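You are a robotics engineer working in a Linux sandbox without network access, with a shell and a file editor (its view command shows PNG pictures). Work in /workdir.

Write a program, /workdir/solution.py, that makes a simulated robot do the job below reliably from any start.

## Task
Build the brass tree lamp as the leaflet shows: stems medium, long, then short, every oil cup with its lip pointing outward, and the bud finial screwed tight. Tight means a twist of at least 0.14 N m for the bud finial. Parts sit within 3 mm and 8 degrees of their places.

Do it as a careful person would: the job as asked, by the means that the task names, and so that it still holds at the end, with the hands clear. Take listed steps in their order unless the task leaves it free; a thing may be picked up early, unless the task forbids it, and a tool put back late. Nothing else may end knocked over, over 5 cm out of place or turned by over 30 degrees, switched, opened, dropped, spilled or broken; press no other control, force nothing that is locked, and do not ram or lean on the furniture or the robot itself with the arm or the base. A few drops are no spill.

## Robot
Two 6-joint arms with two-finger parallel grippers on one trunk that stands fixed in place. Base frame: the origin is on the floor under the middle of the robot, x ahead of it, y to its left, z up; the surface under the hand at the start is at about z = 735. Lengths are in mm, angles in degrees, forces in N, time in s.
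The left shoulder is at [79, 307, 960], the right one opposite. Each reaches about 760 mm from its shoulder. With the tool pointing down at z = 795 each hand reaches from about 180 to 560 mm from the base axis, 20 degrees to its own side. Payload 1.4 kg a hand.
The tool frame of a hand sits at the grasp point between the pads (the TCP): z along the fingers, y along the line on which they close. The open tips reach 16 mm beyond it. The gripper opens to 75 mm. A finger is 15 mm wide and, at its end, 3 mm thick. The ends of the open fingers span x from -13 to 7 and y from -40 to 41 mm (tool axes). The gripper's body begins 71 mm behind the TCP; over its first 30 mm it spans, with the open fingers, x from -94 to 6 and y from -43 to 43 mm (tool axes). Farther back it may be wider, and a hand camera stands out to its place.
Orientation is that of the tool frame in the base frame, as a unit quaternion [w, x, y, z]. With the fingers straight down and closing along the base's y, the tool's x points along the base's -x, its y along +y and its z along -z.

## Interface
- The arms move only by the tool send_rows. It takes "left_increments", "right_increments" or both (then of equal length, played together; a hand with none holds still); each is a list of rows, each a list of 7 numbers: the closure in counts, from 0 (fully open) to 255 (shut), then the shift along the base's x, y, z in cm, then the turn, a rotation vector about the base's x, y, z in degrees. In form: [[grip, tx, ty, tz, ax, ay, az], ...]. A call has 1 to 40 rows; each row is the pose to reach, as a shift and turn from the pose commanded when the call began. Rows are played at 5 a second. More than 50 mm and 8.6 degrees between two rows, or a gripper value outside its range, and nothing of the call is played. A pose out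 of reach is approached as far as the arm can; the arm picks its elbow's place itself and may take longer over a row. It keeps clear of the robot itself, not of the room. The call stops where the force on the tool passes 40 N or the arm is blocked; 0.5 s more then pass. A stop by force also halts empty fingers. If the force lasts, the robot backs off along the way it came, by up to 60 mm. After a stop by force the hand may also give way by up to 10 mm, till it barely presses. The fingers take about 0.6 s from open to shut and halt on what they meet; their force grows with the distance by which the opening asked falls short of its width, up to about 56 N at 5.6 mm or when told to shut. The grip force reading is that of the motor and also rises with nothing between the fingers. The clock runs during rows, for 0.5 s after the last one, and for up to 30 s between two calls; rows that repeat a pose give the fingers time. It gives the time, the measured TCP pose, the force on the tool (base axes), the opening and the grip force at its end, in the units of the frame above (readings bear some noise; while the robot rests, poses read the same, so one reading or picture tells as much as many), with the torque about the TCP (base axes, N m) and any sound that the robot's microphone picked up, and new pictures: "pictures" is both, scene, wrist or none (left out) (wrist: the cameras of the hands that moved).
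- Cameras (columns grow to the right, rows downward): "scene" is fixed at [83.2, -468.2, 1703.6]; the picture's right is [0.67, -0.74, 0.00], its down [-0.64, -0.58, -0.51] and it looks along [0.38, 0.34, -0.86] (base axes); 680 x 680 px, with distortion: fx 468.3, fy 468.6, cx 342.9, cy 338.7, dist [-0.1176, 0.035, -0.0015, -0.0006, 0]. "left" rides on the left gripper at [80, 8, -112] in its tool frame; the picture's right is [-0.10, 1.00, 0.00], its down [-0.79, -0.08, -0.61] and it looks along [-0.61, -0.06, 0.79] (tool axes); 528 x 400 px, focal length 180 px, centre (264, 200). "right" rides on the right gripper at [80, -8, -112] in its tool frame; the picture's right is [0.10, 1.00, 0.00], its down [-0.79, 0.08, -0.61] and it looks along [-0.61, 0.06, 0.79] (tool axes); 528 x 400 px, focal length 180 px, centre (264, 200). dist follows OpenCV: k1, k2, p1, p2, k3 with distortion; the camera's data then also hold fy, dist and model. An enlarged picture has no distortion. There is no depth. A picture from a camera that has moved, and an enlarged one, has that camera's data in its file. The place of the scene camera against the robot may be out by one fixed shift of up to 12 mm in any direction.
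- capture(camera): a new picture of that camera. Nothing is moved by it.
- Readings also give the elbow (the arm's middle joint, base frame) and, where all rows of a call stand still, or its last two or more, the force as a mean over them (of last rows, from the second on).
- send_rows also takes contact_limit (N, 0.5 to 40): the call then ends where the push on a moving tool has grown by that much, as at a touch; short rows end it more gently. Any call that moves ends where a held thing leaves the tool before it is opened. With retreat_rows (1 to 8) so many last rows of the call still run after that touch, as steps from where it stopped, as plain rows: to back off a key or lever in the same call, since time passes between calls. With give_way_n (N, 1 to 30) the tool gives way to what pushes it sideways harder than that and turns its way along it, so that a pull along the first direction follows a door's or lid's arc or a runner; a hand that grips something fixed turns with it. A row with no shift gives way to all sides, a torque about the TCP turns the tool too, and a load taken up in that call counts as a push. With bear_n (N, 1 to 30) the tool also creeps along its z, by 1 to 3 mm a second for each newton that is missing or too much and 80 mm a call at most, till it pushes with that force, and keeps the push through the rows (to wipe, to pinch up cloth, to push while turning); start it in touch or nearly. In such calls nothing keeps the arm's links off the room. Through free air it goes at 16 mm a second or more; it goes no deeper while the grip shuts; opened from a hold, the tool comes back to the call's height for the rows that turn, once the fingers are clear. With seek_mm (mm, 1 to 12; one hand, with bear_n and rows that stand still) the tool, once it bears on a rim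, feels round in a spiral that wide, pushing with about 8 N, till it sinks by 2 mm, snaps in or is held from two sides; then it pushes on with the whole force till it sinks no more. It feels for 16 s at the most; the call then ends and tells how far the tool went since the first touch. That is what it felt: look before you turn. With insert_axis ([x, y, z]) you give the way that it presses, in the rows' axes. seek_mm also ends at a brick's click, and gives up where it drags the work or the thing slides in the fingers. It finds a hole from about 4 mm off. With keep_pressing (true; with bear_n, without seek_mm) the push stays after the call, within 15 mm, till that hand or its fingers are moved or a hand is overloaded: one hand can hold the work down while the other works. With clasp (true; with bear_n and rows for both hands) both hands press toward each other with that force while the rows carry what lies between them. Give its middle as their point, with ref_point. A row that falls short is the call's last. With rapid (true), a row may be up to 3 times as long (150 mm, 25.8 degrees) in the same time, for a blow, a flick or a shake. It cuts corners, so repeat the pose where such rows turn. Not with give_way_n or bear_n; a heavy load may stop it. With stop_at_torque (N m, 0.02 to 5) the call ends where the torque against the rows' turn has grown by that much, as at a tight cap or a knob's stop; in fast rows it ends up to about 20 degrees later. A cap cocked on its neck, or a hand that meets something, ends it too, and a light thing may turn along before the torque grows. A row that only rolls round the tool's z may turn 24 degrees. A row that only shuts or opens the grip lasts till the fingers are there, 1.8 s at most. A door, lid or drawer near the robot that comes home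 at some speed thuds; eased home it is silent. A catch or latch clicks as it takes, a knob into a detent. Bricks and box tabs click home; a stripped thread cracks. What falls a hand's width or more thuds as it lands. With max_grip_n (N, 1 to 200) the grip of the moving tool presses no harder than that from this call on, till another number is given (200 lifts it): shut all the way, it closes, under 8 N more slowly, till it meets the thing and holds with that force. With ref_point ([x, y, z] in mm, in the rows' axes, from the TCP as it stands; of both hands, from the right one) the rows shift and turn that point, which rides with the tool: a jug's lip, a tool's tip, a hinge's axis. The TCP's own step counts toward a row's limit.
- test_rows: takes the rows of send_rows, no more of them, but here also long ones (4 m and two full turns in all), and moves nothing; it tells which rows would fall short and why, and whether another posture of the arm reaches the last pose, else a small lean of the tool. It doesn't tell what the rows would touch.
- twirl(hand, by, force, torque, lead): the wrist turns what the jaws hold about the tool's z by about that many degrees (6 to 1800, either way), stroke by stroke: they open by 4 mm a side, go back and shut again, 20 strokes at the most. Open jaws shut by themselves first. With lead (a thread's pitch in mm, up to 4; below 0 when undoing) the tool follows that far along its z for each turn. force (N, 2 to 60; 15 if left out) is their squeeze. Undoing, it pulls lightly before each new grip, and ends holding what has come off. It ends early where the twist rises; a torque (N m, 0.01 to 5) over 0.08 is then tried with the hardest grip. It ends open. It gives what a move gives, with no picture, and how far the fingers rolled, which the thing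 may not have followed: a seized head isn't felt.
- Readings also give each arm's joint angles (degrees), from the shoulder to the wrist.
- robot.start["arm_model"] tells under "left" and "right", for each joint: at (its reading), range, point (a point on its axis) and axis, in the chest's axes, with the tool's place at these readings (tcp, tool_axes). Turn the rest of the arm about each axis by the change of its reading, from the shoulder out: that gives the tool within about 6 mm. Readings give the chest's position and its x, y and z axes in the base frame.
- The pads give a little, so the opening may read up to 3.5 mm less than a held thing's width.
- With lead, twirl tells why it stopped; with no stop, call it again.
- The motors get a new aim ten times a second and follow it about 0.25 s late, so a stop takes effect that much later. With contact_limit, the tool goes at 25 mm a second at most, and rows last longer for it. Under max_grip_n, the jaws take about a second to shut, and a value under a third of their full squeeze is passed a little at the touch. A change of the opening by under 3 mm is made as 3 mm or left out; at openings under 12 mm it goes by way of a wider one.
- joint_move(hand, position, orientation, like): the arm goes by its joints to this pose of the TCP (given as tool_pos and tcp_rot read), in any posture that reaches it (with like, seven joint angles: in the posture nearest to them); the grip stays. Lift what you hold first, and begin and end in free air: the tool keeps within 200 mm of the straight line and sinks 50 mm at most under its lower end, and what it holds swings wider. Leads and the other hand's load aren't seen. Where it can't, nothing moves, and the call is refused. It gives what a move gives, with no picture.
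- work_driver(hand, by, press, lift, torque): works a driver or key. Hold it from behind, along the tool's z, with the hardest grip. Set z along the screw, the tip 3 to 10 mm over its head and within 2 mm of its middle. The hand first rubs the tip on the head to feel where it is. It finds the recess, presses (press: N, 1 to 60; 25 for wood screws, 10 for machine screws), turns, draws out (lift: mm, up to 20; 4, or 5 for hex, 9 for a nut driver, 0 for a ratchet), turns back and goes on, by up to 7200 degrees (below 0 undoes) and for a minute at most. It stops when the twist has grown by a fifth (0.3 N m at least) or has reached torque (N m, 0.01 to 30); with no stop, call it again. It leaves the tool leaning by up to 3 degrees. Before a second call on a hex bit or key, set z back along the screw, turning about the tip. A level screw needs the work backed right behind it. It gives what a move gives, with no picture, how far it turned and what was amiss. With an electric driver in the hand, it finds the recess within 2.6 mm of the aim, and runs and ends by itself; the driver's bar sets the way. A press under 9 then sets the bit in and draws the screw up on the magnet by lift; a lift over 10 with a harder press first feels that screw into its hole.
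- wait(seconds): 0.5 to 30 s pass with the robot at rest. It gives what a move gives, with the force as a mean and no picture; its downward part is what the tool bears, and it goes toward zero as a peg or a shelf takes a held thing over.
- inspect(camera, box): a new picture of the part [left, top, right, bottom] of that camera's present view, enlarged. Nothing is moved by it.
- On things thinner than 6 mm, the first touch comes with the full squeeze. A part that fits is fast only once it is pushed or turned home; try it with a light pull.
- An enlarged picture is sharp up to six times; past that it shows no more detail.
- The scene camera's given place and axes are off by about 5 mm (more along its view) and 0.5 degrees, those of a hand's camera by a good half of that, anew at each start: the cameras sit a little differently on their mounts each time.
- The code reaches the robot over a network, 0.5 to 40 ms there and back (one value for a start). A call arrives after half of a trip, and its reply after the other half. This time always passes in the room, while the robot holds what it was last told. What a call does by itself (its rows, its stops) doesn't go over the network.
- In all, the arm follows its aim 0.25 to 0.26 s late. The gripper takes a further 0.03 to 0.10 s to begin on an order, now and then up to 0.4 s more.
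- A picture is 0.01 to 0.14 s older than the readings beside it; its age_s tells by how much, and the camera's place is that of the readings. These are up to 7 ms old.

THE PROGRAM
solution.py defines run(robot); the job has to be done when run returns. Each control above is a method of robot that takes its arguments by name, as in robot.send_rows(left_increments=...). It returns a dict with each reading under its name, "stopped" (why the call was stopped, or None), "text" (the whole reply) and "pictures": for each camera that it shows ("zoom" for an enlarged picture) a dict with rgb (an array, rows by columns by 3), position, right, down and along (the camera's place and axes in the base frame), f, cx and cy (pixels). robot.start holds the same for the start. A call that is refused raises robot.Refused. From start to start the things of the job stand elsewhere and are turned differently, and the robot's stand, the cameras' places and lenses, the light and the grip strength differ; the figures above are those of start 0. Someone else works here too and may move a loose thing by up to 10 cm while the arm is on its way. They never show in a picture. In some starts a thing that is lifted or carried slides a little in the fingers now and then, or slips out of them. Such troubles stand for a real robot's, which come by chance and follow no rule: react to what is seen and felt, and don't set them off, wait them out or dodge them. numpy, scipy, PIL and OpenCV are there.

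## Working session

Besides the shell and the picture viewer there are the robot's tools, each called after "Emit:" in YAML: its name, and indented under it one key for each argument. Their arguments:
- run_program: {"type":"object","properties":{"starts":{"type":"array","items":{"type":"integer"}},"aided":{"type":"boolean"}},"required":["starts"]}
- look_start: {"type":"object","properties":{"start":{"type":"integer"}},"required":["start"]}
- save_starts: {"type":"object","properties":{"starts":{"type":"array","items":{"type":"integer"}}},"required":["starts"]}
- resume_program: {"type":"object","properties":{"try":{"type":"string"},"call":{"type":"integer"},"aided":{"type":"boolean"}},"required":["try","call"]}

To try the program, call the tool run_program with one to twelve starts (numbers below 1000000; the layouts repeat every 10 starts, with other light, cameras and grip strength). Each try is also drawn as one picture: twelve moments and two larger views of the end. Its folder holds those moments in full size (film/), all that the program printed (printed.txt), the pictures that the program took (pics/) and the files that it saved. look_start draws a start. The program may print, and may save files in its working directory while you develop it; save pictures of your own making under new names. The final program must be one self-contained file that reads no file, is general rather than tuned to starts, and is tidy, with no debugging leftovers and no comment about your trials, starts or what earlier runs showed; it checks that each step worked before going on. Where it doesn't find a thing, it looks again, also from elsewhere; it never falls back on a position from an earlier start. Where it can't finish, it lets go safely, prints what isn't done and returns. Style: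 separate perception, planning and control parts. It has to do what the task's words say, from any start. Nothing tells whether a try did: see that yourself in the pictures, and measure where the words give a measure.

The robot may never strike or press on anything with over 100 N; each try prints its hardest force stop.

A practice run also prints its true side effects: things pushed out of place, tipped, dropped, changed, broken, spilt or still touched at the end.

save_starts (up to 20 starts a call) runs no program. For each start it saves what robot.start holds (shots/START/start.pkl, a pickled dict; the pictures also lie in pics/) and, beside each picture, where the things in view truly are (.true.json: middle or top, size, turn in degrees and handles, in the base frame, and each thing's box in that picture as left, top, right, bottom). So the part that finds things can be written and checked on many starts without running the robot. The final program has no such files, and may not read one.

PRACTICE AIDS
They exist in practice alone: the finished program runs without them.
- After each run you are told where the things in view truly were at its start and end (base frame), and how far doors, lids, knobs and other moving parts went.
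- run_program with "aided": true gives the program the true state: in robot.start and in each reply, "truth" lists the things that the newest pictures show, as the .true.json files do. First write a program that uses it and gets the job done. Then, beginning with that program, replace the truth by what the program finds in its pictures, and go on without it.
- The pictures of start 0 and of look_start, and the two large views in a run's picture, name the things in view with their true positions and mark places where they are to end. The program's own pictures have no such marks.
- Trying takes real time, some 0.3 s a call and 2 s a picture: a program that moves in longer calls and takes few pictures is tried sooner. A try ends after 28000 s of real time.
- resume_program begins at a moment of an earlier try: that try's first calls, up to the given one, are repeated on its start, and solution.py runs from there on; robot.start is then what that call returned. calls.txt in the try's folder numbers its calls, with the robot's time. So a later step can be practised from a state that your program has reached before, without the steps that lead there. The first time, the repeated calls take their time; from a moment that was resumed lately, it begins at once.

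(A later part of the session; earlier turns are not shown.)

```bash
cd /workdir; cat dev/src/f_job.py dev/src/g_build.py
```

```text
# ======================================================================================
# The job: looking, handling and building
# ======================================================================================

VIEW_SIZE, VIEW_FOCAL = np.array([528, 400]), 180.0
CARRY_SQUEEZE = 25.0
TRAVEL_FLOOR = 800.0


class Workshop:
    """Both arms and the scene: moves the arms through free air and keeps the scene up to date."""

    def __init__(self, robot):
        self.builder, self.helper = Arm(robot, "right"), Arm(robot, "left")
        self.scene = Scene()

    def other(self, arm):
        return self.helper if arm is self.builder else self.builder

    @property
    def loads(self):
        return [arm.load for arm in (self.builder, self.helper) if arm.held]

    def brass(self, *but):
        """All the brass that is known, but for these bodies."""
        return [body for body in self.scene.lamp + self.scene.loose if body not in but]

    def missing(self):
        """The kinds of the parts whose places are not known."""
        kinds = list(KIT)
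        for body in self.scene.fitted + self.scene.loose + self.loads:
            kinds.remove(body.kind)
        return kinds

    def other_clusters(self, arm):
        other = self.other(arm)
        return [clustered(np.vstack([apply(pose, shell.points) for pose, shell in other.shells(other.joints)]), 60.0)]

    def travel(self, arm, goal, beside_other=False):
        """Takes the arm to a posture; the other arm makes way if it has to, unless the arm is to work beside it."""
        for room, parked in ((45.0, False), (30.0, False), (30.0, True), (12.0, True)):
            others = self.other_clusters(arm)
            if not beside_other and (parked or Obstacles([], others[0]).clearance(arm.shells(goal[None]), 60.0)[0] < 60):
                self.park(self.other(arm))
                others = self.other_clusters(arm)
            obstacles = self.scene.obstacles(floor=TRAVEL_FLOOR - room / 2, others=others)
            path = plan_travel(arm.model, obstacles, arm.aim, goal, arm.shells, room)
            if path is not None:
                stopped = arm.follow(path)
                if stopped:
                    raise Setback(f"the {arm.side} arm stopped on its way: {stopped}")
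                arm.settle_aim()
                return
        raise Setback(f"no free way for the {arm.side} arm")

    def park(self, arm):
        goal = np.array([15.0 if arm is self.helper else -25.0, -15, 95, 65, 0, 0])
        if np.abs(arm.aim - goal).max() > 3:
            obstacles = self.scene.obstacles(floor=TRAVEL_FLOOR - 20, others=self.other_clusters(arm))
            for room in (35.0, 12.0):
                path = plan_travel(arm.model, obstacles, arm.aim, goal, arm.shells, room)
                if path is not None:
                    arm.follow(path)
                    return

    def view(self, arm, target, azimuth, pitch, distance, roll=None, beside_other=False):
        """Brings the arm's camera to bear on the target; tells whether it could."""
        others = self.other_clusters(arm) if beside_other else []
        toward = (arm.model.shoulder - self.other(arm).model.shoulder)[:3, 3] / 20
        obstacles = self.scene.obstacles(floor=TRAVEL_FLOOR + 15, others=others + [other + toward for other in others])
        goal = plan_view(arm.model, obstacles, arm.aim, target, azimuth, pitch, distance, roll)
        if goal is not None:
            self.travel(arm, goal, beside_other)
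        return goal is not None

    def picture(self, arm, points=None, spread=FIXED):
        """A picture that frames the points, or of the whole view."""
        window = None
        if points is not None:
            local = apply(invert(arm.model.camera(arm.joints)), points)
            pixels = (VIEW_SIZE / 2 + VIEW_FOCAL * local[:, :2] / np.maximum(local[:, 2:], 20)).clip(0, VIEW_SIZE)
            size = np.round(VIEW_SIZE * np.clip(((np.ptp(pixels, axis=0) + 24) / VIEW_SIZE).max(), 0.25, 0.6))
            corner = np.round((pixels.max(0) + pixels.min(0) - size) / 2).clip(0, VIEW_SIZE - size)
            window = np.r_[corner, corner + size]
        rgb, focal, centre, joints = arm.shoot(window)
        other = self.other(arm)
        screens = [item for item in hand_shells(arm.model.tool(joints), arm.opening) if item[1] is not CAMERA]
        picture = Picture(rgb, focal, centre, Body([], arm.model.camera(joints), spread),
                          screens + other.model.shells(other.joints, other.opening))
        picture.joints = joints
        return picture

    def find_mount(self, arm):
        """Measures where the camera sits against the fingers."""
        best = 0.0
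        for y, azimuth in ((-40, 0), (-100, -30), (40, 30)):
            tool = shift(300, arm.model.shoulder[1, 3] + y, 900) @ tool_attitude(azimuth, -12.0)
            self.travel(arm, arm.model.joints_for(tool))
            rgb, focal, centre, _ = arm.shoot((172, 140, 356, 280))
            picture = Picture(rgb, focal, centre, Body([], arm.read_mount, (0.2, 0.2, 0.2, 3, 3, 3)))
            match = find_mount(picture, arm.opening)
            if match > best:
                best, arm.model.mount = match, picture.eye.pose
            if best > 0.8:
                break

    def learn_posture(self, arm, board=None):
        """Measures where the arm's camera truly is, against the boards and the foot, and refines its model.

        board: one that is to be searched for first, because the model may still be far out.
        """
        picture = self.picture(arm, spread=(2.5,) * 3 + (15,) * 3 if board else (0.6,) * 3 + (4,) * 3)
        if board:
            found = find_board(picture, 2 * board.pieces[0].max(0)[:2], board.pose[1, 3])
            if found is None:
                return False
            picture.eye.pose = board.pose @ invert(found) @ picture.eye.pose
        scene = self.scene
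        marks = scene.boards + scene.lamp[:1]
        fit([picture], marks, (10, 8, 6, 4, 3, 2, 2) if board else (4, 3, 2, 2), scene.fitted + scene.loose + self.loads)
        good = max(mark.match for mark in marks) > 0.55
        if good:
            arm.model.learn(picture.joints, picture.eye.pose, picture.eye.covariance)
        return good

    def measure_board(self, arm, size, near_y, eye_spread):
        """Finds a board for the first time."""
        for azimuth, pitch in ((0, 25), (25, 30), (-25, 30), (0, 40)):
            target = np.array([480.0, near_y, BOARD_Z])
            if self.view(arm, target, bearing(target - arm.model.shoulder[:3, 3]) + azimuth, pitch, 430):
                picture = self.picture(arm, spread=eye_spread)
                found = find_board(picture, size, near_y)
                if found is not None:
                    board = board_body(size, found, (0, 0, 4, 20, 20, 0))
                    fit([picture], [board], (12, 10, 8, 6, 4, 3, 2, 2))
                    if board.match > 0.5:
                        return board_body(size, board.pose)
        raise Setback("a board is not to be seen")

    def calibrate(self, arm, board):
        """Looks at the board from several sides, to learn how far the arm's readings are out."""
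        for azimuth, pitch, distance, roll in ((0, 25, 430, 0), (-30, 35, 420, 45), (-25, 50, 380, -30),
                                               (0, 55, 400, 0), (30, 50, 380, 30), (35, 30, 420, -45)):
            if self.view(arm, board.pose[:3, 3], azimuth, pitch, distance, roll):
                self.learn_posture(arm, board)
        if len(arm.model.sightings) < 4:
            raise Setback(f"the {arm.side} camera does not see its board well")

    def find_foot(self):
        """Finds the lamp foot on the work board."""
        scene, arm = self.scene, self.builder
        for azimuth in (0, -30, 30):
            if self.view(arm, scene.work_board.pose[:3, 3], azimuth, 35, 400):
                picture = self.picture(arm)
                foot = Body.of(FOOT, scene.work_board.pose @ shift(0, 50, 0), (0, 0, 0, 20, 20, 0))
                foot.pose = shift(board_shift(picture, foot, 110)) @ foot.pose
                fit([picture], [foot], (6, 4, 3))
                picture = self.picture(arm, foot.points)
                fit([picture], [foot], (8, 5, 3, 3))
                if foot.match > 0.55:
                    scene.foot = Body.of(FOOT, foot.pose)
                    return
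        raise Setback("the lamp foot is not to be seen")

    def get_bearings(self):
        scene, builder, helper = self.scene, self.builder, self.helper
        self.find_mount(builder)
        self.find_mount(helper)
        scene.work_board = self.measure_board(builder, WORK_BOARD, builder.model.shoulder[1, 3], (2, 2, 0.5, 5, 5, 12))
        self.calibrate(builder, scene.work_board)
        self.find_foot()
        self.park(helper)
        scene.parts_board = self.measure_board(builder, PARTS_BOARD, scene.work_board.pose[1, 3] + 560, (0.1,) * 6)
        self.calibrate(helper, scene.parts_board)

    def identify(self, pictures):
        """Looks in the pictures for the parts that are missing."""
        scene = self.scene
        scene.loose += find_parts(pictures, self.missing(), self.brass() + self.loads, [scene.leaflet],
                                  scene.support, scene.zone)

    def arm_for(self, point):
        return self.helper if point[1] > self.scene.parts_board.pose[1, 3] - 230 else self.builder

    def glance(self, point, azimuth, pitch, distance, radius):
        """A picture, if one can be had, of what lies within the radius round a point."""
        arm = self.arm_for(point)
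        if not self.view(arm, point, bearing(point - arm.model.shoulder[:3, 3]) + azimuth, pitch, distance):
            return []
        self.learn_posture(arm)
        return [self.picture(arm, ring(radius, 0, 12) + point)]

    def survey(self):
        """Looks over both boards and round them."""
        scene = self.scene
        for board, looks in ((scene.parts_board, [(-30, -90, -15), (-30, 70, 20), (-120, 0, 0)]),
                             (scene.work_board, [(-70, 60, -10), (-50, -130, 20), (70, -150, -15), (100, -20, -25), (90, 110, 20)])):
            self.identify([picture for x, y, azimuth in looks
                           for picture in self.glance((board.pose @ shift(x, y, 0))[:3, 3], azimuth, 22, 340, 150)])

    def examine(self, point, radius):
        """Looks afresh, from two sides, at what lies round a point."""
        pictures = [picture for azimuth in (-35, 35) for picture in self.glance(point, azimuth, 28, 190 + radius, radius)]
        self.forget_absent(pictures)
        self.identify(pictures)

    def forget_absent(self, pictures):
        """Drops the loose parts that the pictures show not to be in their places."""
        for part in list(self.scene.loose):
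            others = self.brass(part) + self.loads
            views = [picture for picture in pictures if picture.clear_view(part, others) > 0.7]
            if views and max(measured(view, part, 8, resting_spread(part.pose), others).match for view in views) < 0.45:
                self.scene.loose.remove(part)

    def search(self, near):
        """Looks round a point, then farther and farther off, till no part is missing."""
        spots = apply(self.scene.work_board.pose, box((-110, 90), np.arange(-200, 700, 170), [0]))
        for spot in [np.r_[near[:2], BOARD_Z]] + sorted(spots, key=lambda spot: norm(spot - near)):
            if self.missing():
                self.examine(spot, 150)


class Assembly:
    """Takes the parts one by one and fits them."""

    def __init__(self, robot):
        self.shop = Workshop(robot)
        self.scene, self.builder, self.helper = self.shop.scene, self.shop.builder, self.shop.helper
        self.last_seen = np.zeros(3)

    # ---------------------------------------------------------------- taking and setting down

    def look_at(self, arm, part, radius):
        """Measures a loose part from where the arm is."""
        picture = self.shop.picture(arm, np.vstack([part.points + way for way in ring(radius, 0, 4)]))
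        seen = measured(picture, part, radius, resting_spread(part.pose), self.shop.brass(part), any_turn=radius > 8)
        log('look', part.kind.name, '%.2f' % seen.match, twist_between(part.pose, seen.pose))  #dbg
        if seen.match < 0.55:
            self.scene.loose.remove(part)
            raise Setback(f"the {part.kind.name} is not where it was")
        part.pose = seen.pose

    def look_in_hand(self, arm):
        """Measures how the held part sits in the fingers."""
        load = arm.load
        picture = self.shop.picture(arm, np.vstack([load.points, load.points - 8 * UP]))
        load.pose = picture.eye.pose @ invert(arm.model.mount) @ arm.in_hand
        seen = measured(picture, load, 10, (3, 3, 3, 1.5, 1.5, 1.5), [self.scene.foot])
        in_hand = arm.model.mount @ invert(picture.eye.pose) @ seen.pose
        log('in hand', load.kind.name, '%.2f' % seen.match, twist_between(arm.in_hand, in_hand), 'width %.1f' % arm.opening)  #dbg
        if seen.match > 0.45:
            arm.in_hand = in_hand

    def take(self, part, move):
        """Takes a loose part and lifts it."""
        arm, kind, height = move.arm, part.kind, hover_height(part.pose)
        self.last_seen = part.middle
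        arm.set_opening(move.opening)
        self.shop.travel(arm, arm.model.joints_for(raised(part.pose @ move.grasp, height)))
        self.shop.learn_posture(arm)
        self.look_at(arm, part, 15)
        if best_placing(arm.model, self.scene.obstacles(part), part.pose[None], invert(move.grasp), move.opening, [height]) is None:
            raise Setback(f"the {kind.name} needs another grasp")
        arm.slide(shift(0, 0, kind.radius + 8) @ part.pose @ move.grasp)
        self.look_at(arm, part, 5)
        tool = part.pose @ move.grasp
        arm.slide(shift(0, 0, kind.radius + 8) @ tool)
        if arm.slide(tool, speed=40, contact_limit=14):
            arm.slide(raised(arm.tool, height))
            raise Setback(f"the fingers met something on the way to the {kind.name}")
        in_hand = invert(arm.tool) @ part.pose
        arm.shut(CARRY_SQUEEZE)
        log('gripped', kind.name, 'width %.1f of %.1f' % (arm.opening, move.width), twist_between(tool, arm.tool))  #dbg
        self.scene.loose.remove(part)
        if abs(arm.opening - move.width) > 5:
            arm.open(move.opening)
            arm.slide(raised(arm.tool, height))
            raise Setback(f"the fingers did not close on the {kind.name}")
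        off_centre = apply(in_hand @ move.grasp, GRIP_POINT[None])[0, 1]
        arm.held, arm.in_hand = kind, shift(0, -off_centre, 0) @ in_hand
        arm.slide(raised(arm.tool, height))
        self.look_in_hand(arm)

    def set_down(self, arm, stop):
        """Stands or lays the held part at the stop."""
        kind, opening = arm.held, min(arm.opening + 16, MAX_OPENING)
        pose = best_placing(arm.model, self.scene.obstacles(), kind.equals(stop), arm.in_hand, opening)
        if pose is None:
            raise Setback(f"no way to set the {kind.name} down")
        self.shop.travel(arm, arm.model.joints_for(raised(pose @ invert(arm.in_hand), HOVER_Z)))
        self.shop.learn_posture(arm)
        arm.slide(shift(0, 0, 15) @ pose @ invert(arm.in_hand))
        self.look_in_hand(arm)
        self.last_seen = pose[:3, 3]
        pose = min(kind.equals(pose), key=lambda equal: norm(twist_between(arm.load.pose, equal)))
        arm.slide(shift(0, 0, 10) @ pose @ invert(arm.in_hand), speed=40)
        arm.slide(shift(0, 0, -1) @ pose @ invert(arm.in_hand), speed=25, contact_limit=10)
        part = Body.of(kind, pose)
        arm.open(opening)
        self.scene.loose.append(part)
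        arm.slide(raised(arm.tool, HOVER_Z))
        self.look_at(arm, part, 12)
        return part

    def fetch(self, part, goal_costs, early=False):
        """Brings the part, by way of stops if need be, into the builder's hand; if early, only to its first stop."""
        for _ in range(4):
            move = plan_move(self.scene, part, goal_costs, self.builder, self.helper, early)
            if move is None:
                raise Setback(f"no way to take the {part.kind.name}")
            log('MOVE', describe(move, part))  #dbg
            self.take(part, move)
            if move.stop is None:
                return
            part = self.set_down(move.arm, move.stop)
            if early:
                return
        raise Setback(f"the {part.kind.name} does not come to stand")

    # ---------------------------------------------------------------- fitting

    def side_view(self, target):
        """Brings the helper's camera to look across the builder's line of sight."""
        shop = self.shop
        return shop.view(self.helper, target, -90, 50, 260, beside_other=True)

    def sight(self, base, points, side_view):
        """Measures the held part against the base that it is to go on; gives both as the builder's camera sees them."""
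        builder, shop = self.builder, self.shop
        pictures = [shop.picture(builder, points)]
        load = Body.of(builder.held, pictures[0].eye.pose @ invert(builder.model.mount) @ builder.in_hand, (3, 3, 3, 1.5, 1.5, 1.5))
        base = Body.of(base.kind, base.pose, (0.4, 0.4, 3, 3, 3, 2))
        clutter = [body for body in self.scene.fitted if body.kind is not base.kind]
        base.pose = shift(image_shift(pictures[0], base, 8, clutter + [load])) @ base.pose
        fit(pictures, [load, base], (12, 8, 5), clutter)
        if side_view:
            pictures.append(shop.picture(self.helper, points, (0.3, 0.3, 0.3, 5, 5, 5)))
            both = Body([apply(body.pose, piece) for body in (load, base) for piece in body.pieces], np.eye(4))
            pictures[1].eye.pose = shift(-image_shift(pictures[1], both, 14, clutter)) @ pictures[1].eye.pose
        fit(pictures, [load, base], (8, 6, 4, 3, 3), clutter)
        in_hand = builder.model.mount @ invert(pictures[0].eye.pose) @ load.pose
        log('sight %.2f %.2f' % (load.match, base.match), twist_between(builder.in_hand, in_hand))  #dbg
        builder.in_hand = in_hand
        return load, base

    def line_up(self, base, place):
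        """Brings the held part to a place, which is given in the frame of the base; gives the base as it was seen."""
        builder = self.builder
        kind, target = builder.held, (base.pose @ place)[:3, 3]
        self.look_in_hand(builder)
        side_view = self.side_view(target)
        for _ in range(5):
            points = np.vstack([builder.load.points, ring(20, -45, 8) + target])
            load, seen = self.sight(base, points, side_view)
            if min(load.match, seen.match) < 0.35:
                raise Setback(f"the {kind.name} and its place are not to be seen")
            goal = seen.pose @ place
            if not kind.folds:
                goal = shift(goal[:3, 3] - load.pose[:3, 3]) @ aligned(load.pose, goal[:3, 2])
            error = twist_between(load.pose, goal)
            log('line up', error, 'base', twist_between(base.pose, seen.pose))  #dbg
            builder.correct(goal @ invert(load.pose))
            if norm(error[3:5]) < 0.8 and norm(error[:2]) < 1.5:
                return seen
        raise Setback(f"the {kind.name} does not line up")

    def over_rod(self, kind):
        """The heights through which the hand lowers a part down the rod."""
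        top = self.scene.foot.pose[2, 3] + ROD_HEIGHT + kind.grip_height
        return [top + 25, top - 20, top - 70]

    def bring_over_rod(self):
        """Lines the held part up a little above the rod's end; gives the foot as it was seen."""
        builder, scene = self.builder, self.scene
        kind, opening = builder.held, builder.opening + 16
        seat = best_placing(builder.model, scene.obstacles(), kind.equals(scene.seat(kind)), builder.in_hand, opening, self.over_rod(kind))
        if seat is None:
            raise Setback(f"the {kind.name} does not sit well in the fingers")
        if seat[2, 2] < 0:
            flip = shift(kind.middle) @ turn("y", 180.0) @ shift(-kind.middle)
            seat, builder.in_hand = seat @ flip, builder.in_hand @ flip
        place = invert(scene.foot.pose) @ seat
        place[2, 3] = ROD_HEIGHT + 12
        self.shop.travel(builder, builder.model.joints_for(scene.foot.pose @ shift(0, 0, 18) @ place @ invert(builder.in_hand)))
        return self.line_up(scene.foot, place)

    def withdraw(self, arm):
        """Backs the open hand off what it has let go."""
        obstacles = self.scene.obstacles()
        ways = [-60 * arm.tool[:3, 2], 60 * UP - 30 * arm.tool[:3, 2], 60 * UP]
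        paths = [straight_path(arm.model, arm.tool, shift(way) @ arm.tool) for way in ways]
        rooms = [obstacles.clearance(arm.shells(path)).clip(0, 6).mean() if arm.model.leeway(path).min() > 0 else -1 for path in paths]
        arm.slide(shift(ways[np.argmax(rooms)]) @ arm.tool)

    def thread(self):
        """Slides the held stem or crown down the rod."""
        builder, scene = self.builder, self.scene
        kind = builder.held
        foot = self.bring_over_rod()
        depth = ROD_HEIGHT + 12 - (invert(scene.foot.pose) @ scene.seat(kind))[2, 3]
        start = builder.model.tool(builder.aim)
        if builder.slide(shift(-foot.pose[:3, 2] * 27) @ start, speed=20, contact_limit=9):
            builder.slide(start)
            raise Setback(f"the {kind.name} does not go on the rod")
        show_now(self.shop, builder, 'entered')  #dbg
        builder.slide(shift(-foot.pose[:3, 2] * (depth - 8)) @ start, speed=50)
        builder.slide(shift(-foot.pose[:3, 2] * depth) @ start, speed=20, contact_limit=9)
        show_now(self.shop, builder, 'seated')  #dbg
        part = Body.of(kind, min(kind.equals(scene.seat(kind)), key=lambda pose: norm(twist_between(builder.load.pose, pose))))
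        builder.open(builder.opening + 16)
        scene.fitted.append(part)
        self.withdraw(builder)
        show_now(self.shop, builder, 'left')  #dbg

    def stack(self, kind):
        part = next(part for part in self.scene.loose if part.kind is kind)
        self.fetch(part, grasp_costs(self.builder.model, self.scene.obstacles(part), kind, self.scene.seat(kind), self.over_rod(kind)))
        self.thread()
```

```bash
cd /workdir; cat dev/src/y_debug.py dev/build.py dev/x2.py dev/mock.py dev/m.py
```

```text
import pickle, time, os, sys
np.set_printoptions(precision=2, suppress=True, linewidth=170)
NAMES={'medium lamp stem':MEDIUM,'long lamp stem':LONG,'short lamp stem':SHORT,'four-armed crown':LOWER_CROWN,'three-armed crown':UPPER_CROWN,'brass oil cup':CUP,'bud finial':FINIAL,'lamp foot':FOOT}
class D:
    calls=0; t=0; n=0; shots=[]; truth={}; on=False
def log(*a):
    if D.on: print('[%d %.0fs c%.0f]'%(D.calls,D.t,time.process_time()),*a,file=open('log.txt','a'),flush=True)
class Spy:
    def __init__(s,robot): s.r=robot; s.start=robot.start; s.Refused=robot.Refused; D.on=True; s.note(robot.start)
    def note(s,r):
        D.t=r.get('time',D.t)
        if r.get('truth'): D.truth=r['truth']
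    def __getattr__(s,name):
        def call(**kw):
            r=getattr(s.r,name)(**kw); D.calls+=1; s.note(r)
            if r.get('stopped'): log('STOPPED',r['stopped'])
            extra=[l for l in r['text'].split('\n') if not l.startswith(('time:','left','right','chest'))]
            if extra and name=='send_rows' and any(extra): log('TEXT',' / '.join(extra)[:300])
            return r
        return call
def overlay(p,bodies,clutter=()):
    im=p.rgb.copy()
    for b in bodies:
        pts,uv,n=p.outline(b,p.mask([*clutter,*[o for o in bodies if o is not b and o.colour=='brass']]))
        if not len(pts): continue
        off,w=p.edge_offsets(b.colour,uv,n,3)
        for (u,v),o,ww in zip(uv,off,w): cv2.circle(im,(int(round(u)),int(round(v))),1 if p.focal>250 else 0,(255,0,255) if abs(o)<1.5 and ww>.3 else (255,0,0),-1)
    return im
def show(tag,p,bodies,clutter=()):
    if not D.on: return
    im=overlay(p,bodies,clutter); cv2.putText(im,'%d %s'%(D.calls,tag),(4,16),0,.5,(255,255,0),1)
    os.makedirs('dbg',exist_ok=True); D.n+=1; cv2.imwrite('dbg/%03d_%d_%s.jpg'%(D.n,D.calls,tag.split()[0]),im[...,::-1],[1,85])
_fit=fit
def fit(pictures,bodies,reaches,clutter=()):
    e0=[p.eye.pose for p in pictures]; _fit(pictures,bodies,reaches,clutter)
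    who=sys._getframe(1).f_code.co_name
    if who=='track': who=sys._getframe(3).f_code.co_name
    if who not in('explain_blob','<genexpr>') and reaches[-1]<=3:
        for p,e in zip(pictures,e0): show(who+' '+' '.join('%.2f'%b.match for b in bodies),p,bodies,clutter)
        if who in('learn_posture','find_mount','find_foot','measure_board'): log('  fit',who,np.array([b.match for b in bodies]),*[twist_between(e,p.eye.pose) for p,e in zip(pictures,e0) if max(p.eye.spread)>0])
_find=find_parts
def find_parts(pictures,wanted,known,*a):
    F=_find(pictures,wanted,known,*a)
    for p in pictures: show('find',p,F,known)
    for b in F: log('  found',b.kind.name,b.middle,'tilt %.0f yaw %.0f match %.2f'%(tilt_of(b.pose),bearing(b.pose[:3,0]),b.match))
    return F
def describe(m,part):
    u=invert(m.grasp)[:3,2]; T=part.pose@m.grasp
    return '%s(%.0f,%.0f t%.0f) %s c%.0f a=%.0f%s wp=%.0f az=%.0f -> %s'%(part.kind.name,*part.middle[:2],tilt_of(part.pose),m.arm.side[0],m.cost,np.degrees(np.arctan2(-u[0],-u[2])),' END' if abs(u[1])>.9 else '',angle_between(T[:3,2],-UP),bearing(T[:3,1])-90,'goal' if m.stop is None else '(%.0f,%.0f t%.0f)'%(*m.stop[:2,3],tilt_of(m.stop)))
def show_now(shop,arm,tag):
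    log(tag,'F',arm.reading('contact_force'),'M',arm.reading('moment'),'lag',twist_between(arm.commanded,arm.read_pose))
    show(tag,shop.picture(arm,ring(60,0,8)+arm.tool[:3,3]),shop.scene.lamp+shop.loads)
import glob,sys,os,re
final='--final' in sys.argv
out=''
for f in sorted(glob.glob('/workdir/dev/src/*.py')):
    if final and 'debug' in f: continue
    for l in open(f):
        if final and l.rstrip().endswith('#dbg'): continue
        out+=l
out=out.rstrip()+'\n'
open('/workdir/dev/sol.py','w').write(out)
extra=[a for a in sys.argv[1:] if a.endswith('.py')]
for e in extra: out+='\n'+open(e).read()
open('/workdir/solution.py','w').write(out)
def run(robot):
    robot=Spy(robot); A=Assembly(robot); W=A.shop
    W.get_bearings(); W.survey(); log('missing',[k.name for k in W.missing()])
    for k in (MEDIUM,LONG,UPPER_CROWN,SHORT):
        if k is LONG: A.stack(LOWER_CROWN)
        A.stack(k)
"""Local stand-in for the robot: kinematics with errors + flat renderer. usage: mock.py layout [seed] [move] [slip]"""
import sys,os,runpy,pickle,json,time,traceback
os.environ['OMP_NUM_THREADS']='1'
sys.path.insert(0,'/workdir/dev')
import io,contextlib
with contextlib.redirect_stdout(io.StringIO()):
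    from p1 import *
class Refused(Exception): pass
class Mock:
    Refused=Refused
    def __init__(s,layout,seed,flags):
        s.rng=rng=np.random.default_rng(seed); s.flags=flags; st=pickle.load(open(f'/workdir/shots/{layout}/start.pkl','rb')); s.sc=scene_of(layout,rng); s.t=0; s.A={}
        while sum(b.kind is CUP for b in s.sc.loose)<7:
            p=s.sc.parts_board.pose[:3,3]+[rng.uniform(-80,80),rng.uniform(0,140),0]
            if min(norm(b.middle[:2]-p[:2])-b.kind.radius for b in s.sc.loose)>40: s.sc.loose.append(Body.of(CUP,shift(p)@turn('z',rng.uniform(0,360))))
        s.parts=s.sc.loose
        for side in('left','right'):
            a=A(side); a.cmd=pread(side,st); a.mount=invert(a.cmd)@cam_pose(st['pictures'][side]); a.model.mount=nudge(a.mount,rng.normal(size=6)*[.2,.2,.2,2.3,1.5,1.8])
            a.model._use(rng.normal(size=18)*([.4]*3+[7]*3+[1.7]*6+[0]*6)); a.q=a.model.read_joints(a.cmd); a.open=75.; a.held=None; s.A[side]=a
        s.start={**s.read(),'arm_model':st['arm_model'],'chest position':st['chest position'],'pictures':{k:s.shot(k) for k in s.A},'truth':[]}
    def read(s,stopped=None):
        r={'time':s.t,'stopped':stopped,'text':''}
        for k,a in s.A.items():
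            P=a.model.read_pose(a.q); r[k+'_tool_pos']=list(P[:3,3]+s.rng.normal(size=3)*.1); r[k+'_tcp_rot']=list(np.roll(Rotation.from_matrix(P[:3,:3]).as_quat(),1))
            r[k+'_gripper_width']=a.open; r[k+'_contact_force']=list(s.rng.normal(size=3)); r[k+'_moment']=list(s.rng.normal(size=3)*.03); r[k+'_finger_force']=0.
        return r
    def shot(s,side,b=(0,0,528,400)):
        a=s.A[side]; k=528/(b[2]-b[0]); f=179.8*k; c=(np.array([264,200])-b[:2])*k; C=a.model.camera(a.q); im=np.empty((800,1056,3),np.uint8); im[:]=(120,150,190); L=[]
        def add(P,col,bias=0):
            l=apply(invert(C),P)
            if l[:,2].max()<12: return
            if l[:,2].min()<12:
                i,j=np.nonzero((l[:,2]>12)[:,None]&(l[:,2]<=12)[None]); t=((12-l[i,2])/(l[j,2]-l[i,2]))[:,None]; l=np.vstack([l[l[:,2]>12],l[i]*(1-t)+l[j]*t])
            L.append((norm(l.mean(0))+bias,cv2.convexHull((((c+f*l[:,:2]/l[:,2:])*2-.5)*16).round().astype(np.int32)),col))
        for bd in s.sc.boards: add(apply(bd.pose,bd.pieces[0]),(70,110,75),1e4)
        for bd in [s.sc.foot]+s.parts:
            for p in bd.pieces: add(apply(bd.pose,p),(200,160,50))
        for o in s.A.values():
            T=o.model.tool(o.q)
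            for F in finger_poses(o.open):
                for p in FINGER_PIECES: add(apply(T@F,p),(45,45,45),-100*(o is a))
            for p in HAND_PIECES: add(apply(T,p),(45,45,45))
        for _,h,col in sorted(L,key=lambda x:-x[0]): cv2.fillConvexPoly(im,h,col,shift=4)
        R=a.model.read_pose(a.q)@a.mount
        return dict(rgb=cv2.GaussianBlur(cv2.resize(im,(528,400),interpolation=cv2.INTER_AREA),(0,0),.6),f=f,cx=c[0],cy=c[1],position=list(R[:3,3]),right=list(R[:3,0]),down=list(R[:3,1]),along=list(R[:3,2]))
    def capture(s,camera): return {'text':'','pictures':{camera:s.shot(camera)}}
    def inspect(s,camera,box):
        assert 0<=box[0]<box[2]<=528 and 0<=box[1]<box[3]<=400,box
        return {'text':'','pictures':{'zoom':s.shot(camera,np.array(box))}}
    def wait(s,seconds): s.t+=seconds; return s.read()
    def settle(s,b):
        P=b.pose
        if b.kind.reversible and P[2,2]<-.7: P=P@shift(b.kind.middle)@turn('y',180)@shift(-b.kind.middle)
        foot=s.sc.foot.pose[:3,3]; up=aligned(P,UP)
        if norm(P[:2,3]-foot[:2])<4 and tilt_of(P)<10:
            z=786+sum(o.kind.height for o in s.parts if o is not b and norm(o.pose[:2,3]-foot[:2])<1)
            if b.kind is FINIAL: z=max(z,min(P[2,3],978))
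            print('   MOCK on rod',b.kind.name,'off',P[:3,3]-[*foot[:2],z],'tilt %.1f yaw %.0f'%(tilt_of(P),bearing(P[:3,0]))); b.pose=make_pose(up[:3,:3],[*foot[:2],z]); return
        for o in s.parts:
            for S in sockets_of(o):
                if b.kind is CUP and norm(S[:2,3]-P[:2,3])<4: print('   MOCK in socket',twist_between(S,P)); b.pose=make_pose(up[:3,:3],S[:3,3]); return
        if tilt_of(P)<20: P=up
        dz=s.sc.support(b.middle)-apply(P,b.kind.corners)[:,2].min(); b.pose=shift(0,0,dz)@P; print('   MOCK set down',b.kind.name,b.middle,'fall %.1f'%-dz)
    def send_rows(s,pictures=None,**kw):
        (key,rows),=[(k,v) for k,v in kw.items() if k.endswith('increments')]; a=s.A[key.split('_')[0]]; assert 1<=len(rows)<=40; c0=prev=a.cmd; stopped=None
        for r in rows:
            assert 0<=r[0]<=255; P=nudge(c0,np.r_[r[4:],np.array(r[1:4])*10]); t=twist_between(prev,P); assert norm(t[:3])<=8.6 and norm(t[3:])<=50,t; prev=P
            q=a.model.read_joints(P); assert a.model.leeway(q)>-1.5,q; a.q=q; T=a.model.tool(q); want=75*(1-r[0]/255); s.t+=.2
            if a.held:
                a.held.pose=T@a.inh
                if want>a.open: b=a.held; a.held=None; s.settle(b)
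                elif 'slip' in s.flags and s.rng.random()<.02: a.inh=nudge(a.inh,s.rng.normal(size=6)*[0,4,0,2,0,2]); print('   MOCK slide')
                elif 'drop' in s.flags and s.rng.random()<.004: b=a.held; a.held=None; print('   MOCK DROP'); s.settle(b); stopped='the held thing left the tool'; a.open=0; break
            if not a.held:
                for b in s.parts if want<a.open else []:
                    l=apply(invert(T)@b.pose,b.kind.corners if b.kind is not CUP and not b.kind.reach else np.vstack(b.pieces[:2] if b.kind.reach else b.pieces[:-1])); m=(l[:,2]<16)&(l[:,0]<7)&(l[:,2]>-20)&(l[:,0]>-20)
                    g=apply(invert(T)@b.pose,np.array([[0,0,b.kind.grip_height],b.kind.middle]))
                    if norm((g-GRIP_POINT)*[1,.6,1]).min()<7 and want<np.ptp(l[m,1]):
                        print('   MOCK grip',b.kind.name,g[0]-GRIP_POINT); a.held=b; a.inh=shift(0,-(l[m,1].max()+l[m,1].min())/2,0)@invert(T)@b.pose; want=np.ptp(l[m,1])-.5; break
                a.open=want
            sc=copy.copy(s.sc); sc.loose=[b for b in s.parts if b is not a.held and norm(apply(invert(T),b.middle[None])[0]-GRIP_POINT)>18]
            c=sc.obstacles().clearance(a.model.shells(q[None],a.open))[0]
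            if c<0.3: print('   MOCK COLLISION %.1f'%c,a.side,T[:3,3])
            if 'move' in s.flags:
                for b in s.parts:
                    if 130<norm(b.middle-T[:3,3])<170 and b.middle[2]<780 and not hasattr(b,'mv'):
                        b.mv=1
                        for _ in range(20*(s.rng.random()<.3)):
                            p=b.middle+heading(s.rng.uniform(0,360))*s.rng.uniform(40,100)
                            if 330<p[0]<600 and abs(s.sc.edge_distance(p))>20 and p[1]<s.sc.parts_board.pose[1,3]+150 and min(norm(o.points[:,:2]-p[:2]).min() for o in s.parts+[s.sc.foot] if o is not b)>b.kind.radius+10: b.pose=shift(p-b.middle)@b.pose; print('   MOCK MOVED'); s.settle(b); break
        a.cmd=prev; s.t+=.5; a.q=a.q+s.rng.normal(size=6)*.06
        if a.held: a.held.pose=a.model.tool(a.q)@a.inh
        return s.read(stopped)
if __name__=='__main__':
    os.chdir('/workdir'); m=Mock(int(sys.argv[1]),int(sys.argv[2]) if len(sys.argv)>2 else 0,sys.argv[3:]); d='/tmp/mock'+sys.argv[1]; os.system(f'rm -rf {d}; mkdir -p {d}'); os.chdir(d)
    runpy.run_path('/workdir/solution.py')['run'](m); print('mock time',m.t,'cpu',time.process_time())
import sys,glob,cv2,numpy as np
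# usage: m.py dir ncol pattern...   (numbers = dbg index, a-b ranges)
d=sys.argv[1]; n=int(sys.argv[2]); F=[]
for p in sys.argv[3:]:
    if p.replace('-','').isdigit():
        a,b=(p.split('-')*2)[:2]; F+=[f for i in range(int(a),int(b)+1) for f in glob.glob(f'{d}/dbg/{i:03d}_*')]
    else: F+=sorted(glob.glob(f'{d}/dbg/*{p}*')) if '/' not in p else sorted(glob.glob(p if p.startswith(('runs','/')) else f'{d}/{p}'))
ims=[cv2.imread(f) for f in F]; ims=[cv2.resize(i,(int(i.shape[1]*400/i.shape[0]),400),interpolation=cv2.INTER_AREA) for i in ims]
w=max(i.shape[1] for i in ims); ims=[np.pad(i,((0,0),(0,w-i.shape[1]),(0,0))) for i in ims]; ims+=[ims[0]*0]*(-len(ims)%n)
im=np.vstack([np.hstack(ims[i:i+n]) for i in range(0,len(ims),n)]); k=min(1,1600/im.shape[1]); cv2.imwrite('/workdir/view/a.png',cv2.resize(im,None,fx=k,fy=k,interpolation=cv2.INTER_AREA)); print([f.split('/')[-1] for f in F])
```

```bash
cd /workdir; grep -v "fit learn" runs/010_start0/log.txt | cut -c1-200 | tail -90; ls runs/010_start0/dbg | tr '\n' ' '
```

```text
[2 2s c1]   fit find_mount [0.89] [-0.05 -0.22  0.09  1.25 -0.08 -2.6 ]
[4 5s c1]   fit find_mount [0.9] [-0.01  0.06 -0.11  0.14 -0.38 -0.4 ]
[6 7s c1]   fit measure_board [0.88] [-1.76 -1.82  0.04 -0.89  0.89 -0.59]
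[20 30s c3]   fit find_foot [0.87]
[21 30s c3]   fit find_foot [0.93]
[24 37s c4]   fit measure_board [0.91] [-0.07  0.07 -0.   -0.    0.   -0.01]
[46 65s c26]   found oil cup [400.44 346.39 759.55] tilt 0 yaw -0 match 0.83
[46 65s c26]   found oil cup [407.66 212.91 761.27] tilt 0 yaw 174 match 0.94
[46 65s c26]   found oil cup [502.51 279.2  759.69] tilt 0 yaw -112 match 0.93
[46 65s c26]   found oil cup [370.01 300.66 755.34] tilt 52 yaw 45 match 0.76
[46 65s c26]   found four-armed crown [529.78 138.61 759.49] tilt 0 yaw 44 match 0.93
[46 65s c26]   found oil cup [504.43 360.57 759.25] tilt 0 yaw 98 match 0.90
[46 65s c26]   found oil cup [572.16 272.67 759.64] tilt 0 yaw -33 match 0.92
[46 65s c26]   found oil cup [579.77 352.9  759.51] tilt 0 yaw 114 match 0.86
[61 100s c32]   found three-armed crown [ 422.12 -491.1   760.01] tilt 0 yaw 77 match 0.92
[61 100s c32]   found short stem [ 549.58 -477.48  760.95] tilt 0 yaw 2 match 0.95
[61 100s c32]   found long stem [ 637.19 -523.5   749.1 ] tilt 90 yaw 81 match 0.85
[61 100s c32]   found bud finial [ 678.11 -300.25  745.52] tilt 92 yaw 70 match 0.75
[61 100s c32]   found medium stem [ 671.88 -382.74  756.44] tilt 0 yaw 2 match 0.95
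[61 100s c32] missing []
[61 100s c32] MOVE medium stem(672,-383 t0) r c15 a=45 wp=45 az=2 -> (340,-28 t0)
[64 110s c32] look medium stem 0.92 [-0.13  0.16 -0.15 -2.46  3.19  1.93]
[66 111s c32] look medium stem 0.85 [ 0.02  0.22 -1.76 -0.75 -0.03  0.51]
[69 116s c32] gripped medium stem width 37.4 of 37.2 [ 0.04 -0.05 -0.06  0.38  0.51 -0.04]
[71 118s c32] in hand medium stem 0.77 [-0.72 -1.12 -1.02  1.03 -0.13 -1.23] width 37.4
[75 127s c32] in hand medium stem 0.76 [0.08 3.27 0.38 2.06 0.23 4.03] width 36.0
[80 133s c32] look medium stem 0.90 [0.13 0.16 1.19 1.96 1.44 0.68]
[80 133s c32] MOVE medium stem(342,-27 t0) r c7 a=-45 wp=45 az=-224 -> goal
[84 139s c33] look medium stem 0.89 [ 0.01  0.    0.29 -1.05  0.66 -0.61]
[86 141s c33] look medium stem 0.91 [-0.11 -0.13 -0.9  -0.23  0.44 -0.9 ]
[89 146s c33] gripped medium stem width 37.7 of 37.2 [-0.41  0.23  0.16  1.94 -0.51  3.74]
[91 148s c33] in hand medium stem 0.93 [ 0.12 -0.86  0.27  0.96 -0.13  0.08] width 37.7
[93 152s c33] in hand medium stem 0.87 [-1.01 -0.16 -0.58  0.81  0.34 -1.1 ] width 37.7
[96 155s c33] sight 0.89 0.90 [-0.23 -0.16 -0.33  0.33  0.2  -0.97]
[96 155s c33] line up [ -1.37  -2.86   0.01   1.98  -3.8  -12.06] base [-0.12  0.15  0.21  0.01  0.9   1.86]
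[99 157s c33] sight 0.86 0.81 [ 1.5  -0.57  1.17 -0.11 -1.19 -0.74]
[99 157s c33] line up [-1.22  1.09  0.   -0.4  -0.1  -2.07] base [-0.07  0.13  0.02  0.05  1.62 -0.07]
[102 158s c33] sight 0.86 0.77 [-0.15 -0.51  0.02 -0.14 -0.03 -0.35]
[102 158s c33] line up [-0.75  0.19  0.   -0.55 -0.12 -2.1 ] base [-0.06  0.12 -0.19 -0.7   1.63 -0.12]
[104 161s c33] entered F [-0.3  0.5 -1.7] M [ 0.04 -0.03 -0.03] lag [ 1.22  0.64  0.22 -0.02  2.03 -2.52]
[107 167s c33] seated F [-1.6 -0.2  0.8] M [0.07 0.03 0.01] lag [ 0.38  0.42  0.23 -0.44  1.2   0.02]
[110 171s c34] left F [ 1.4  0.9 -0.7] M [-0.01  0.01 -0.01] lag [-0.34 -0.17  0.    0.57 -0.64  1.22]
[111 171s c34] MOVE four-armed crown(530,139 t0) r c10 a=57 wp=57 az=84 -> goal
[115 179s c34] look four-armed crown 0.96 [0.05 0.11 0.16 0.72 0.5  0.91]
[117 181s c34] look four-armed crown 0.97 [ 0.26 -0.04 -0.11 -0.04 -0.82 -0.22]
[120 189s c34] gripped four-armed crown width 26.1 of 27.0 [-0.27  0.17  0.24  0.56  0.32  1.19]
[122 190s c34] in hand four-armed crown 0.79 [ 0.82 -0.19  0.76  2.1  -0.01 -0.04] width 26.1
[124 196s c34] in hand four-armed crown 0.82 [-0.27  0.11 -0.03  0.07  0.1   0.11] width 26.1
[127 200s c35] sight 0.88 0.94 [ 0.29 -0.03  0.08  0.    0.03 -0.08]
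[127 200s c35] line up [  2.2   -1.54  -1.28   5.95  -4.07 -16.43] base [ 0.    0.12  0.09 -1.74 -0.02  2.56]
[130 202s c35] sight 0.87 0.95 [-0.   -0.04  0.03 -0.03  0.04  0.1 ]
[130 202s c35] line up [ 0.05  0.01  0.44 -0.   -0.74 -1.2 ] base [-0.04  0.04  0.15 -1.12 -0.88  1.42]
[132 205s c35] entered F [ 0.2  0.7 -2.4] M [ 0.02  0.07 -0.01] lag [-1.38  1.37  0.47 -4.7   3.59  0.97]
[135 210s c35] seated F [ 0.6  0.3 -3.5] M [0.   0.07 0.  ] lag [-1.33  1.47  0.63 -5.44  4.26  1.56]
[138 213s c35] left F [ 1.9 -0.2 -0.7] M [ 0.01 -0.01  0.01] lag [0. 0. 0. 0. 0. 0.]
[139 213s c35] MOVE long stem(637,-523 t90) r c5 a=-51 wp=39 az=-4 -> goal
[142 219s c35] look long stem 0.77 [ 0.85 -0.76  1.89  1.87  5.12 -0.18]
[144 220s c35] look long stem 0.59 [ 1.77  0.83 -0.01 -3.81 -0.25  3.01]
[147 226s c35] gripped long stem width 31.6 of 31.4 [-0.28 -0.03 -0.11 -0.52 -0.55 -0.17]
[149 228s c35] in hand long stem 0.74 [ 0.21 -0.38 -0.2   1.39 -0.   -2.41] width 31.6
[152 238s c35] in hand long stem 0.76 [ 0.62  0.58  0.16  0.98 -0.4   1.45] width 31.0
[155 244s c36] sight 0.80 0.88 [ 1.77  1.21  0.97  0.18 -1.59  2.04]
[155 244s c36] line up [-1.42  2.34 -0.   -0.62  1.91 -9.86] base [-0.3   0.33  0.17 -0.69  2.82 -0.16]
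[158 245s c36] sight 0.81 0.87 [-0.28  0.58  0.13  0.36  0.07  0.42]
[158 245s c36] line up [ 0.56  0.08 -0.    0.56 -1.74  0.07] base [-0.3   0.35  0.12 -0.19  0.2  -0.12]
[161 246s c36] sight 0.84 0.86 [ 0.28  0.47  0.38  0.2  -0.41  0.55]
[161 246s c36] line up [ 0.39  0.56 -0.01 -0.38 -1.87  1.16] base [-0.3   0.33 -0.16 -0.08 -1.49  0.32]
[164 247s c36] sight 0.85 0.88 [ 0.95  0.26  0.51 -0.02 -0.91  0.61]
[164 247s c36] line up [-0.22  1.33 -0.01 -1.92  0.59 -0.89] base [-0.33  0.34 -0.23 -0.13 -1.18  0.31]
[167 248s c36] sight 0.85 0.89 [ 0.32  0.5   0.2   0.36 -0.42  0.26]
[167 248s c36] line up [ 0.07  0.38 -0.   -0.82  0.77  2.76] base [-0.33  0.34 -0.18 -0.42 -1.06  3.53]
001_2_find_mount.jpg 002_4_find_mount.jpg 003_6_measure_board.jpg 004_8_learn_posture.jpg 005_10_learn_posture.jpg 006_12_learn_posture.jpg 007_14_learn_posture.jpg 008_16_learn_posture.jpg 009_18_learn_posture.jpg 010_20_find_foot.jpg 011_21_find_foot.jpg 012_24_measure_board.jpg 013_27_learn_posture.jpg 014_29_learn_posture.jpg 015_31_learn_posture.jpg 016_33_learn_posture.jpg 017_35_learn_posture.jpg 018_37_learn_posture.jpg 019_39_learn_posture.jpg 020_42_learn_posture.jpg 021_45_learn_posture.jpg 022_46_find.jpg 023_46_find.jpg 024_46_find.jpg 025_48_learn_posture.jpg 026_51_learn_posture.jpg 027_54_learn_posture.jpg 028_57_learn_posture.jpg 029_60_learn_posture.jpg 030_61_find.jpg 031_61_find.jpg 032_61_find.jpg 033_61_find.jpg 034_61_find.jpg 035_63_learn_posture.jpg 036_64_look_at.jpg 037_66_look_at.jpg 038_71_look_in_hand.jpg 039_73_learn_posture.jpg 040_75_look_in_hand.jpg 041_80_look_at.jpg 042_83_learn_posture.jpg 043_84_look_at.jpg 044_86_look_at.jpg 045_91_look_in_hand.jpg 046_93_look_in_hand.jpg 047_96_sight.jpg 048_96_sight.jpg 049_99_sight.jpg 050_99_sight.jpg 051_102_sight.jpg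 052_102_sight.jpg 053_105_entered.jpg 054_108_seated.jpg 055_111_left.jpg 056_114_learn_posture.jpg 057_115_look_at.jpg 058_117_look_at.jpg 059_122_look_in_hand.jpg 060_124_look_in_hand.jpg 061_127_sight.jpg 062_127_sight.jpg 063_130_sight.jpg 064_130_sight.jpg 065_133_entered.jpg 066_136_seated.jpg 067_139_left.jpg 068_141_learn_posture.jpg 069_142_look_at.jpg 070_144_look_at.jpg 071_149_look_in_hand.jpg 072_152_look_in_hand.jpg 073_155_sight.jpg 074_155_sight.jpg 075_158_sight.jpg 076_158_sight.jpg 077_161_sight.jpg 078_161_sight.jpg 079_164_sight.jpg 080_164_sight.jpg 081_167_sight.jpg 082_167_sight.jpg 
```

```bash
cd /workdir; python3 dev/m.py runs/010_start0 3 47-52
```

```text
['047_96_sight.jpg', '048_96_sight.jpg', '049_99_sight.jpg', '050_99_sight.jpg', '051_102_sight.jpg', '052_102_sight.jpg']
```

View /workdir/view/a.png

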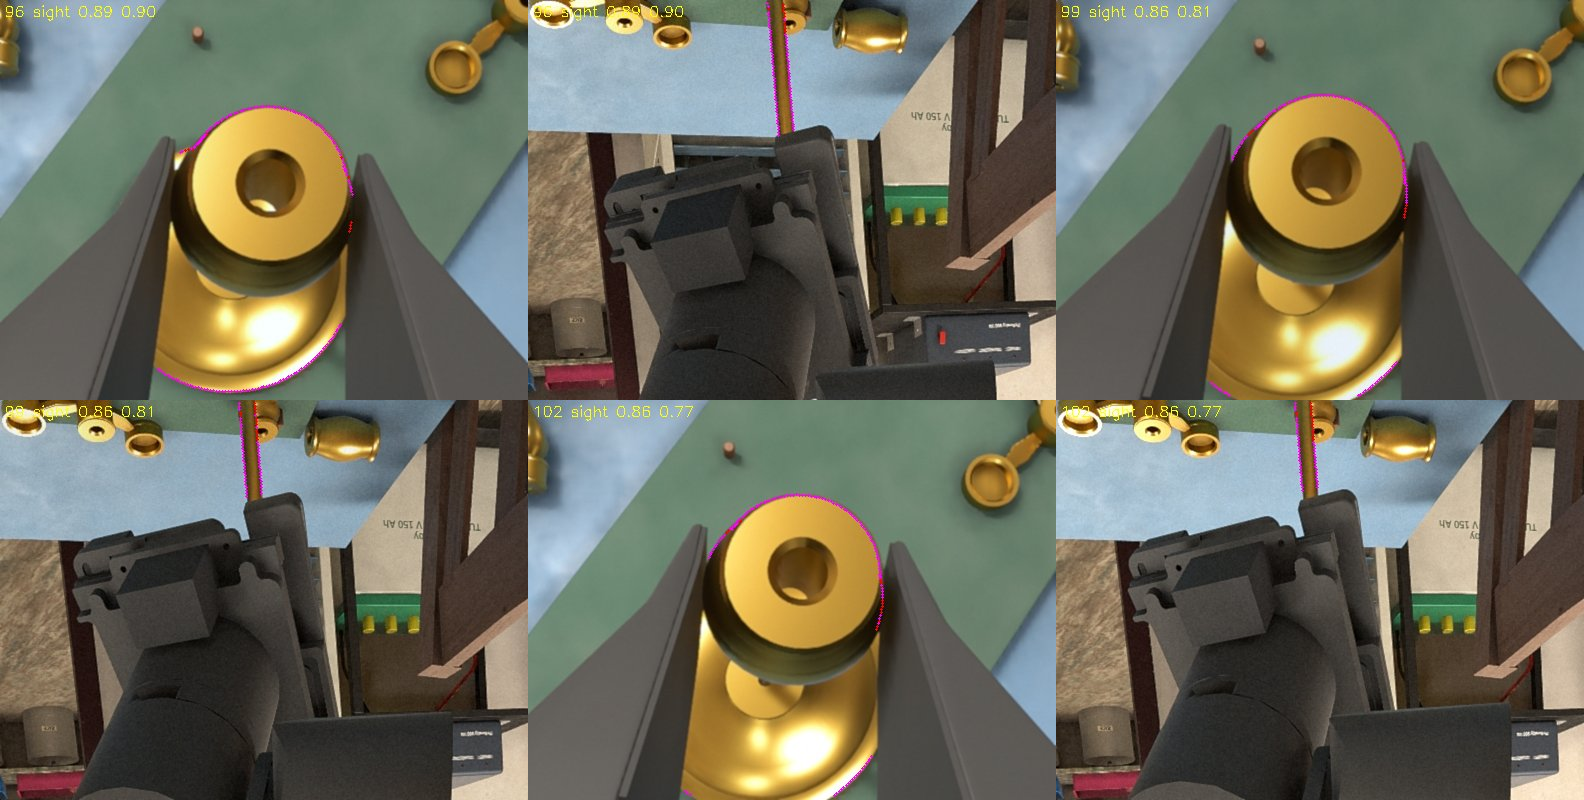

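```bash
cd /workdir; python3 dev/m.py runs/010_start0 3 63-66 69 70 72 81 82
```

```text
['063_130_sight.jpg', '064_130_sight.jpg', '065_133_entered.jpg', '066_136_seated.jpg', '069_142_look_at.jpg', '070_144_look_at.jpg', '072_152_look_in_hand.jpg', '081_167_sight.jpg', '082_167_sight.jpg']
```

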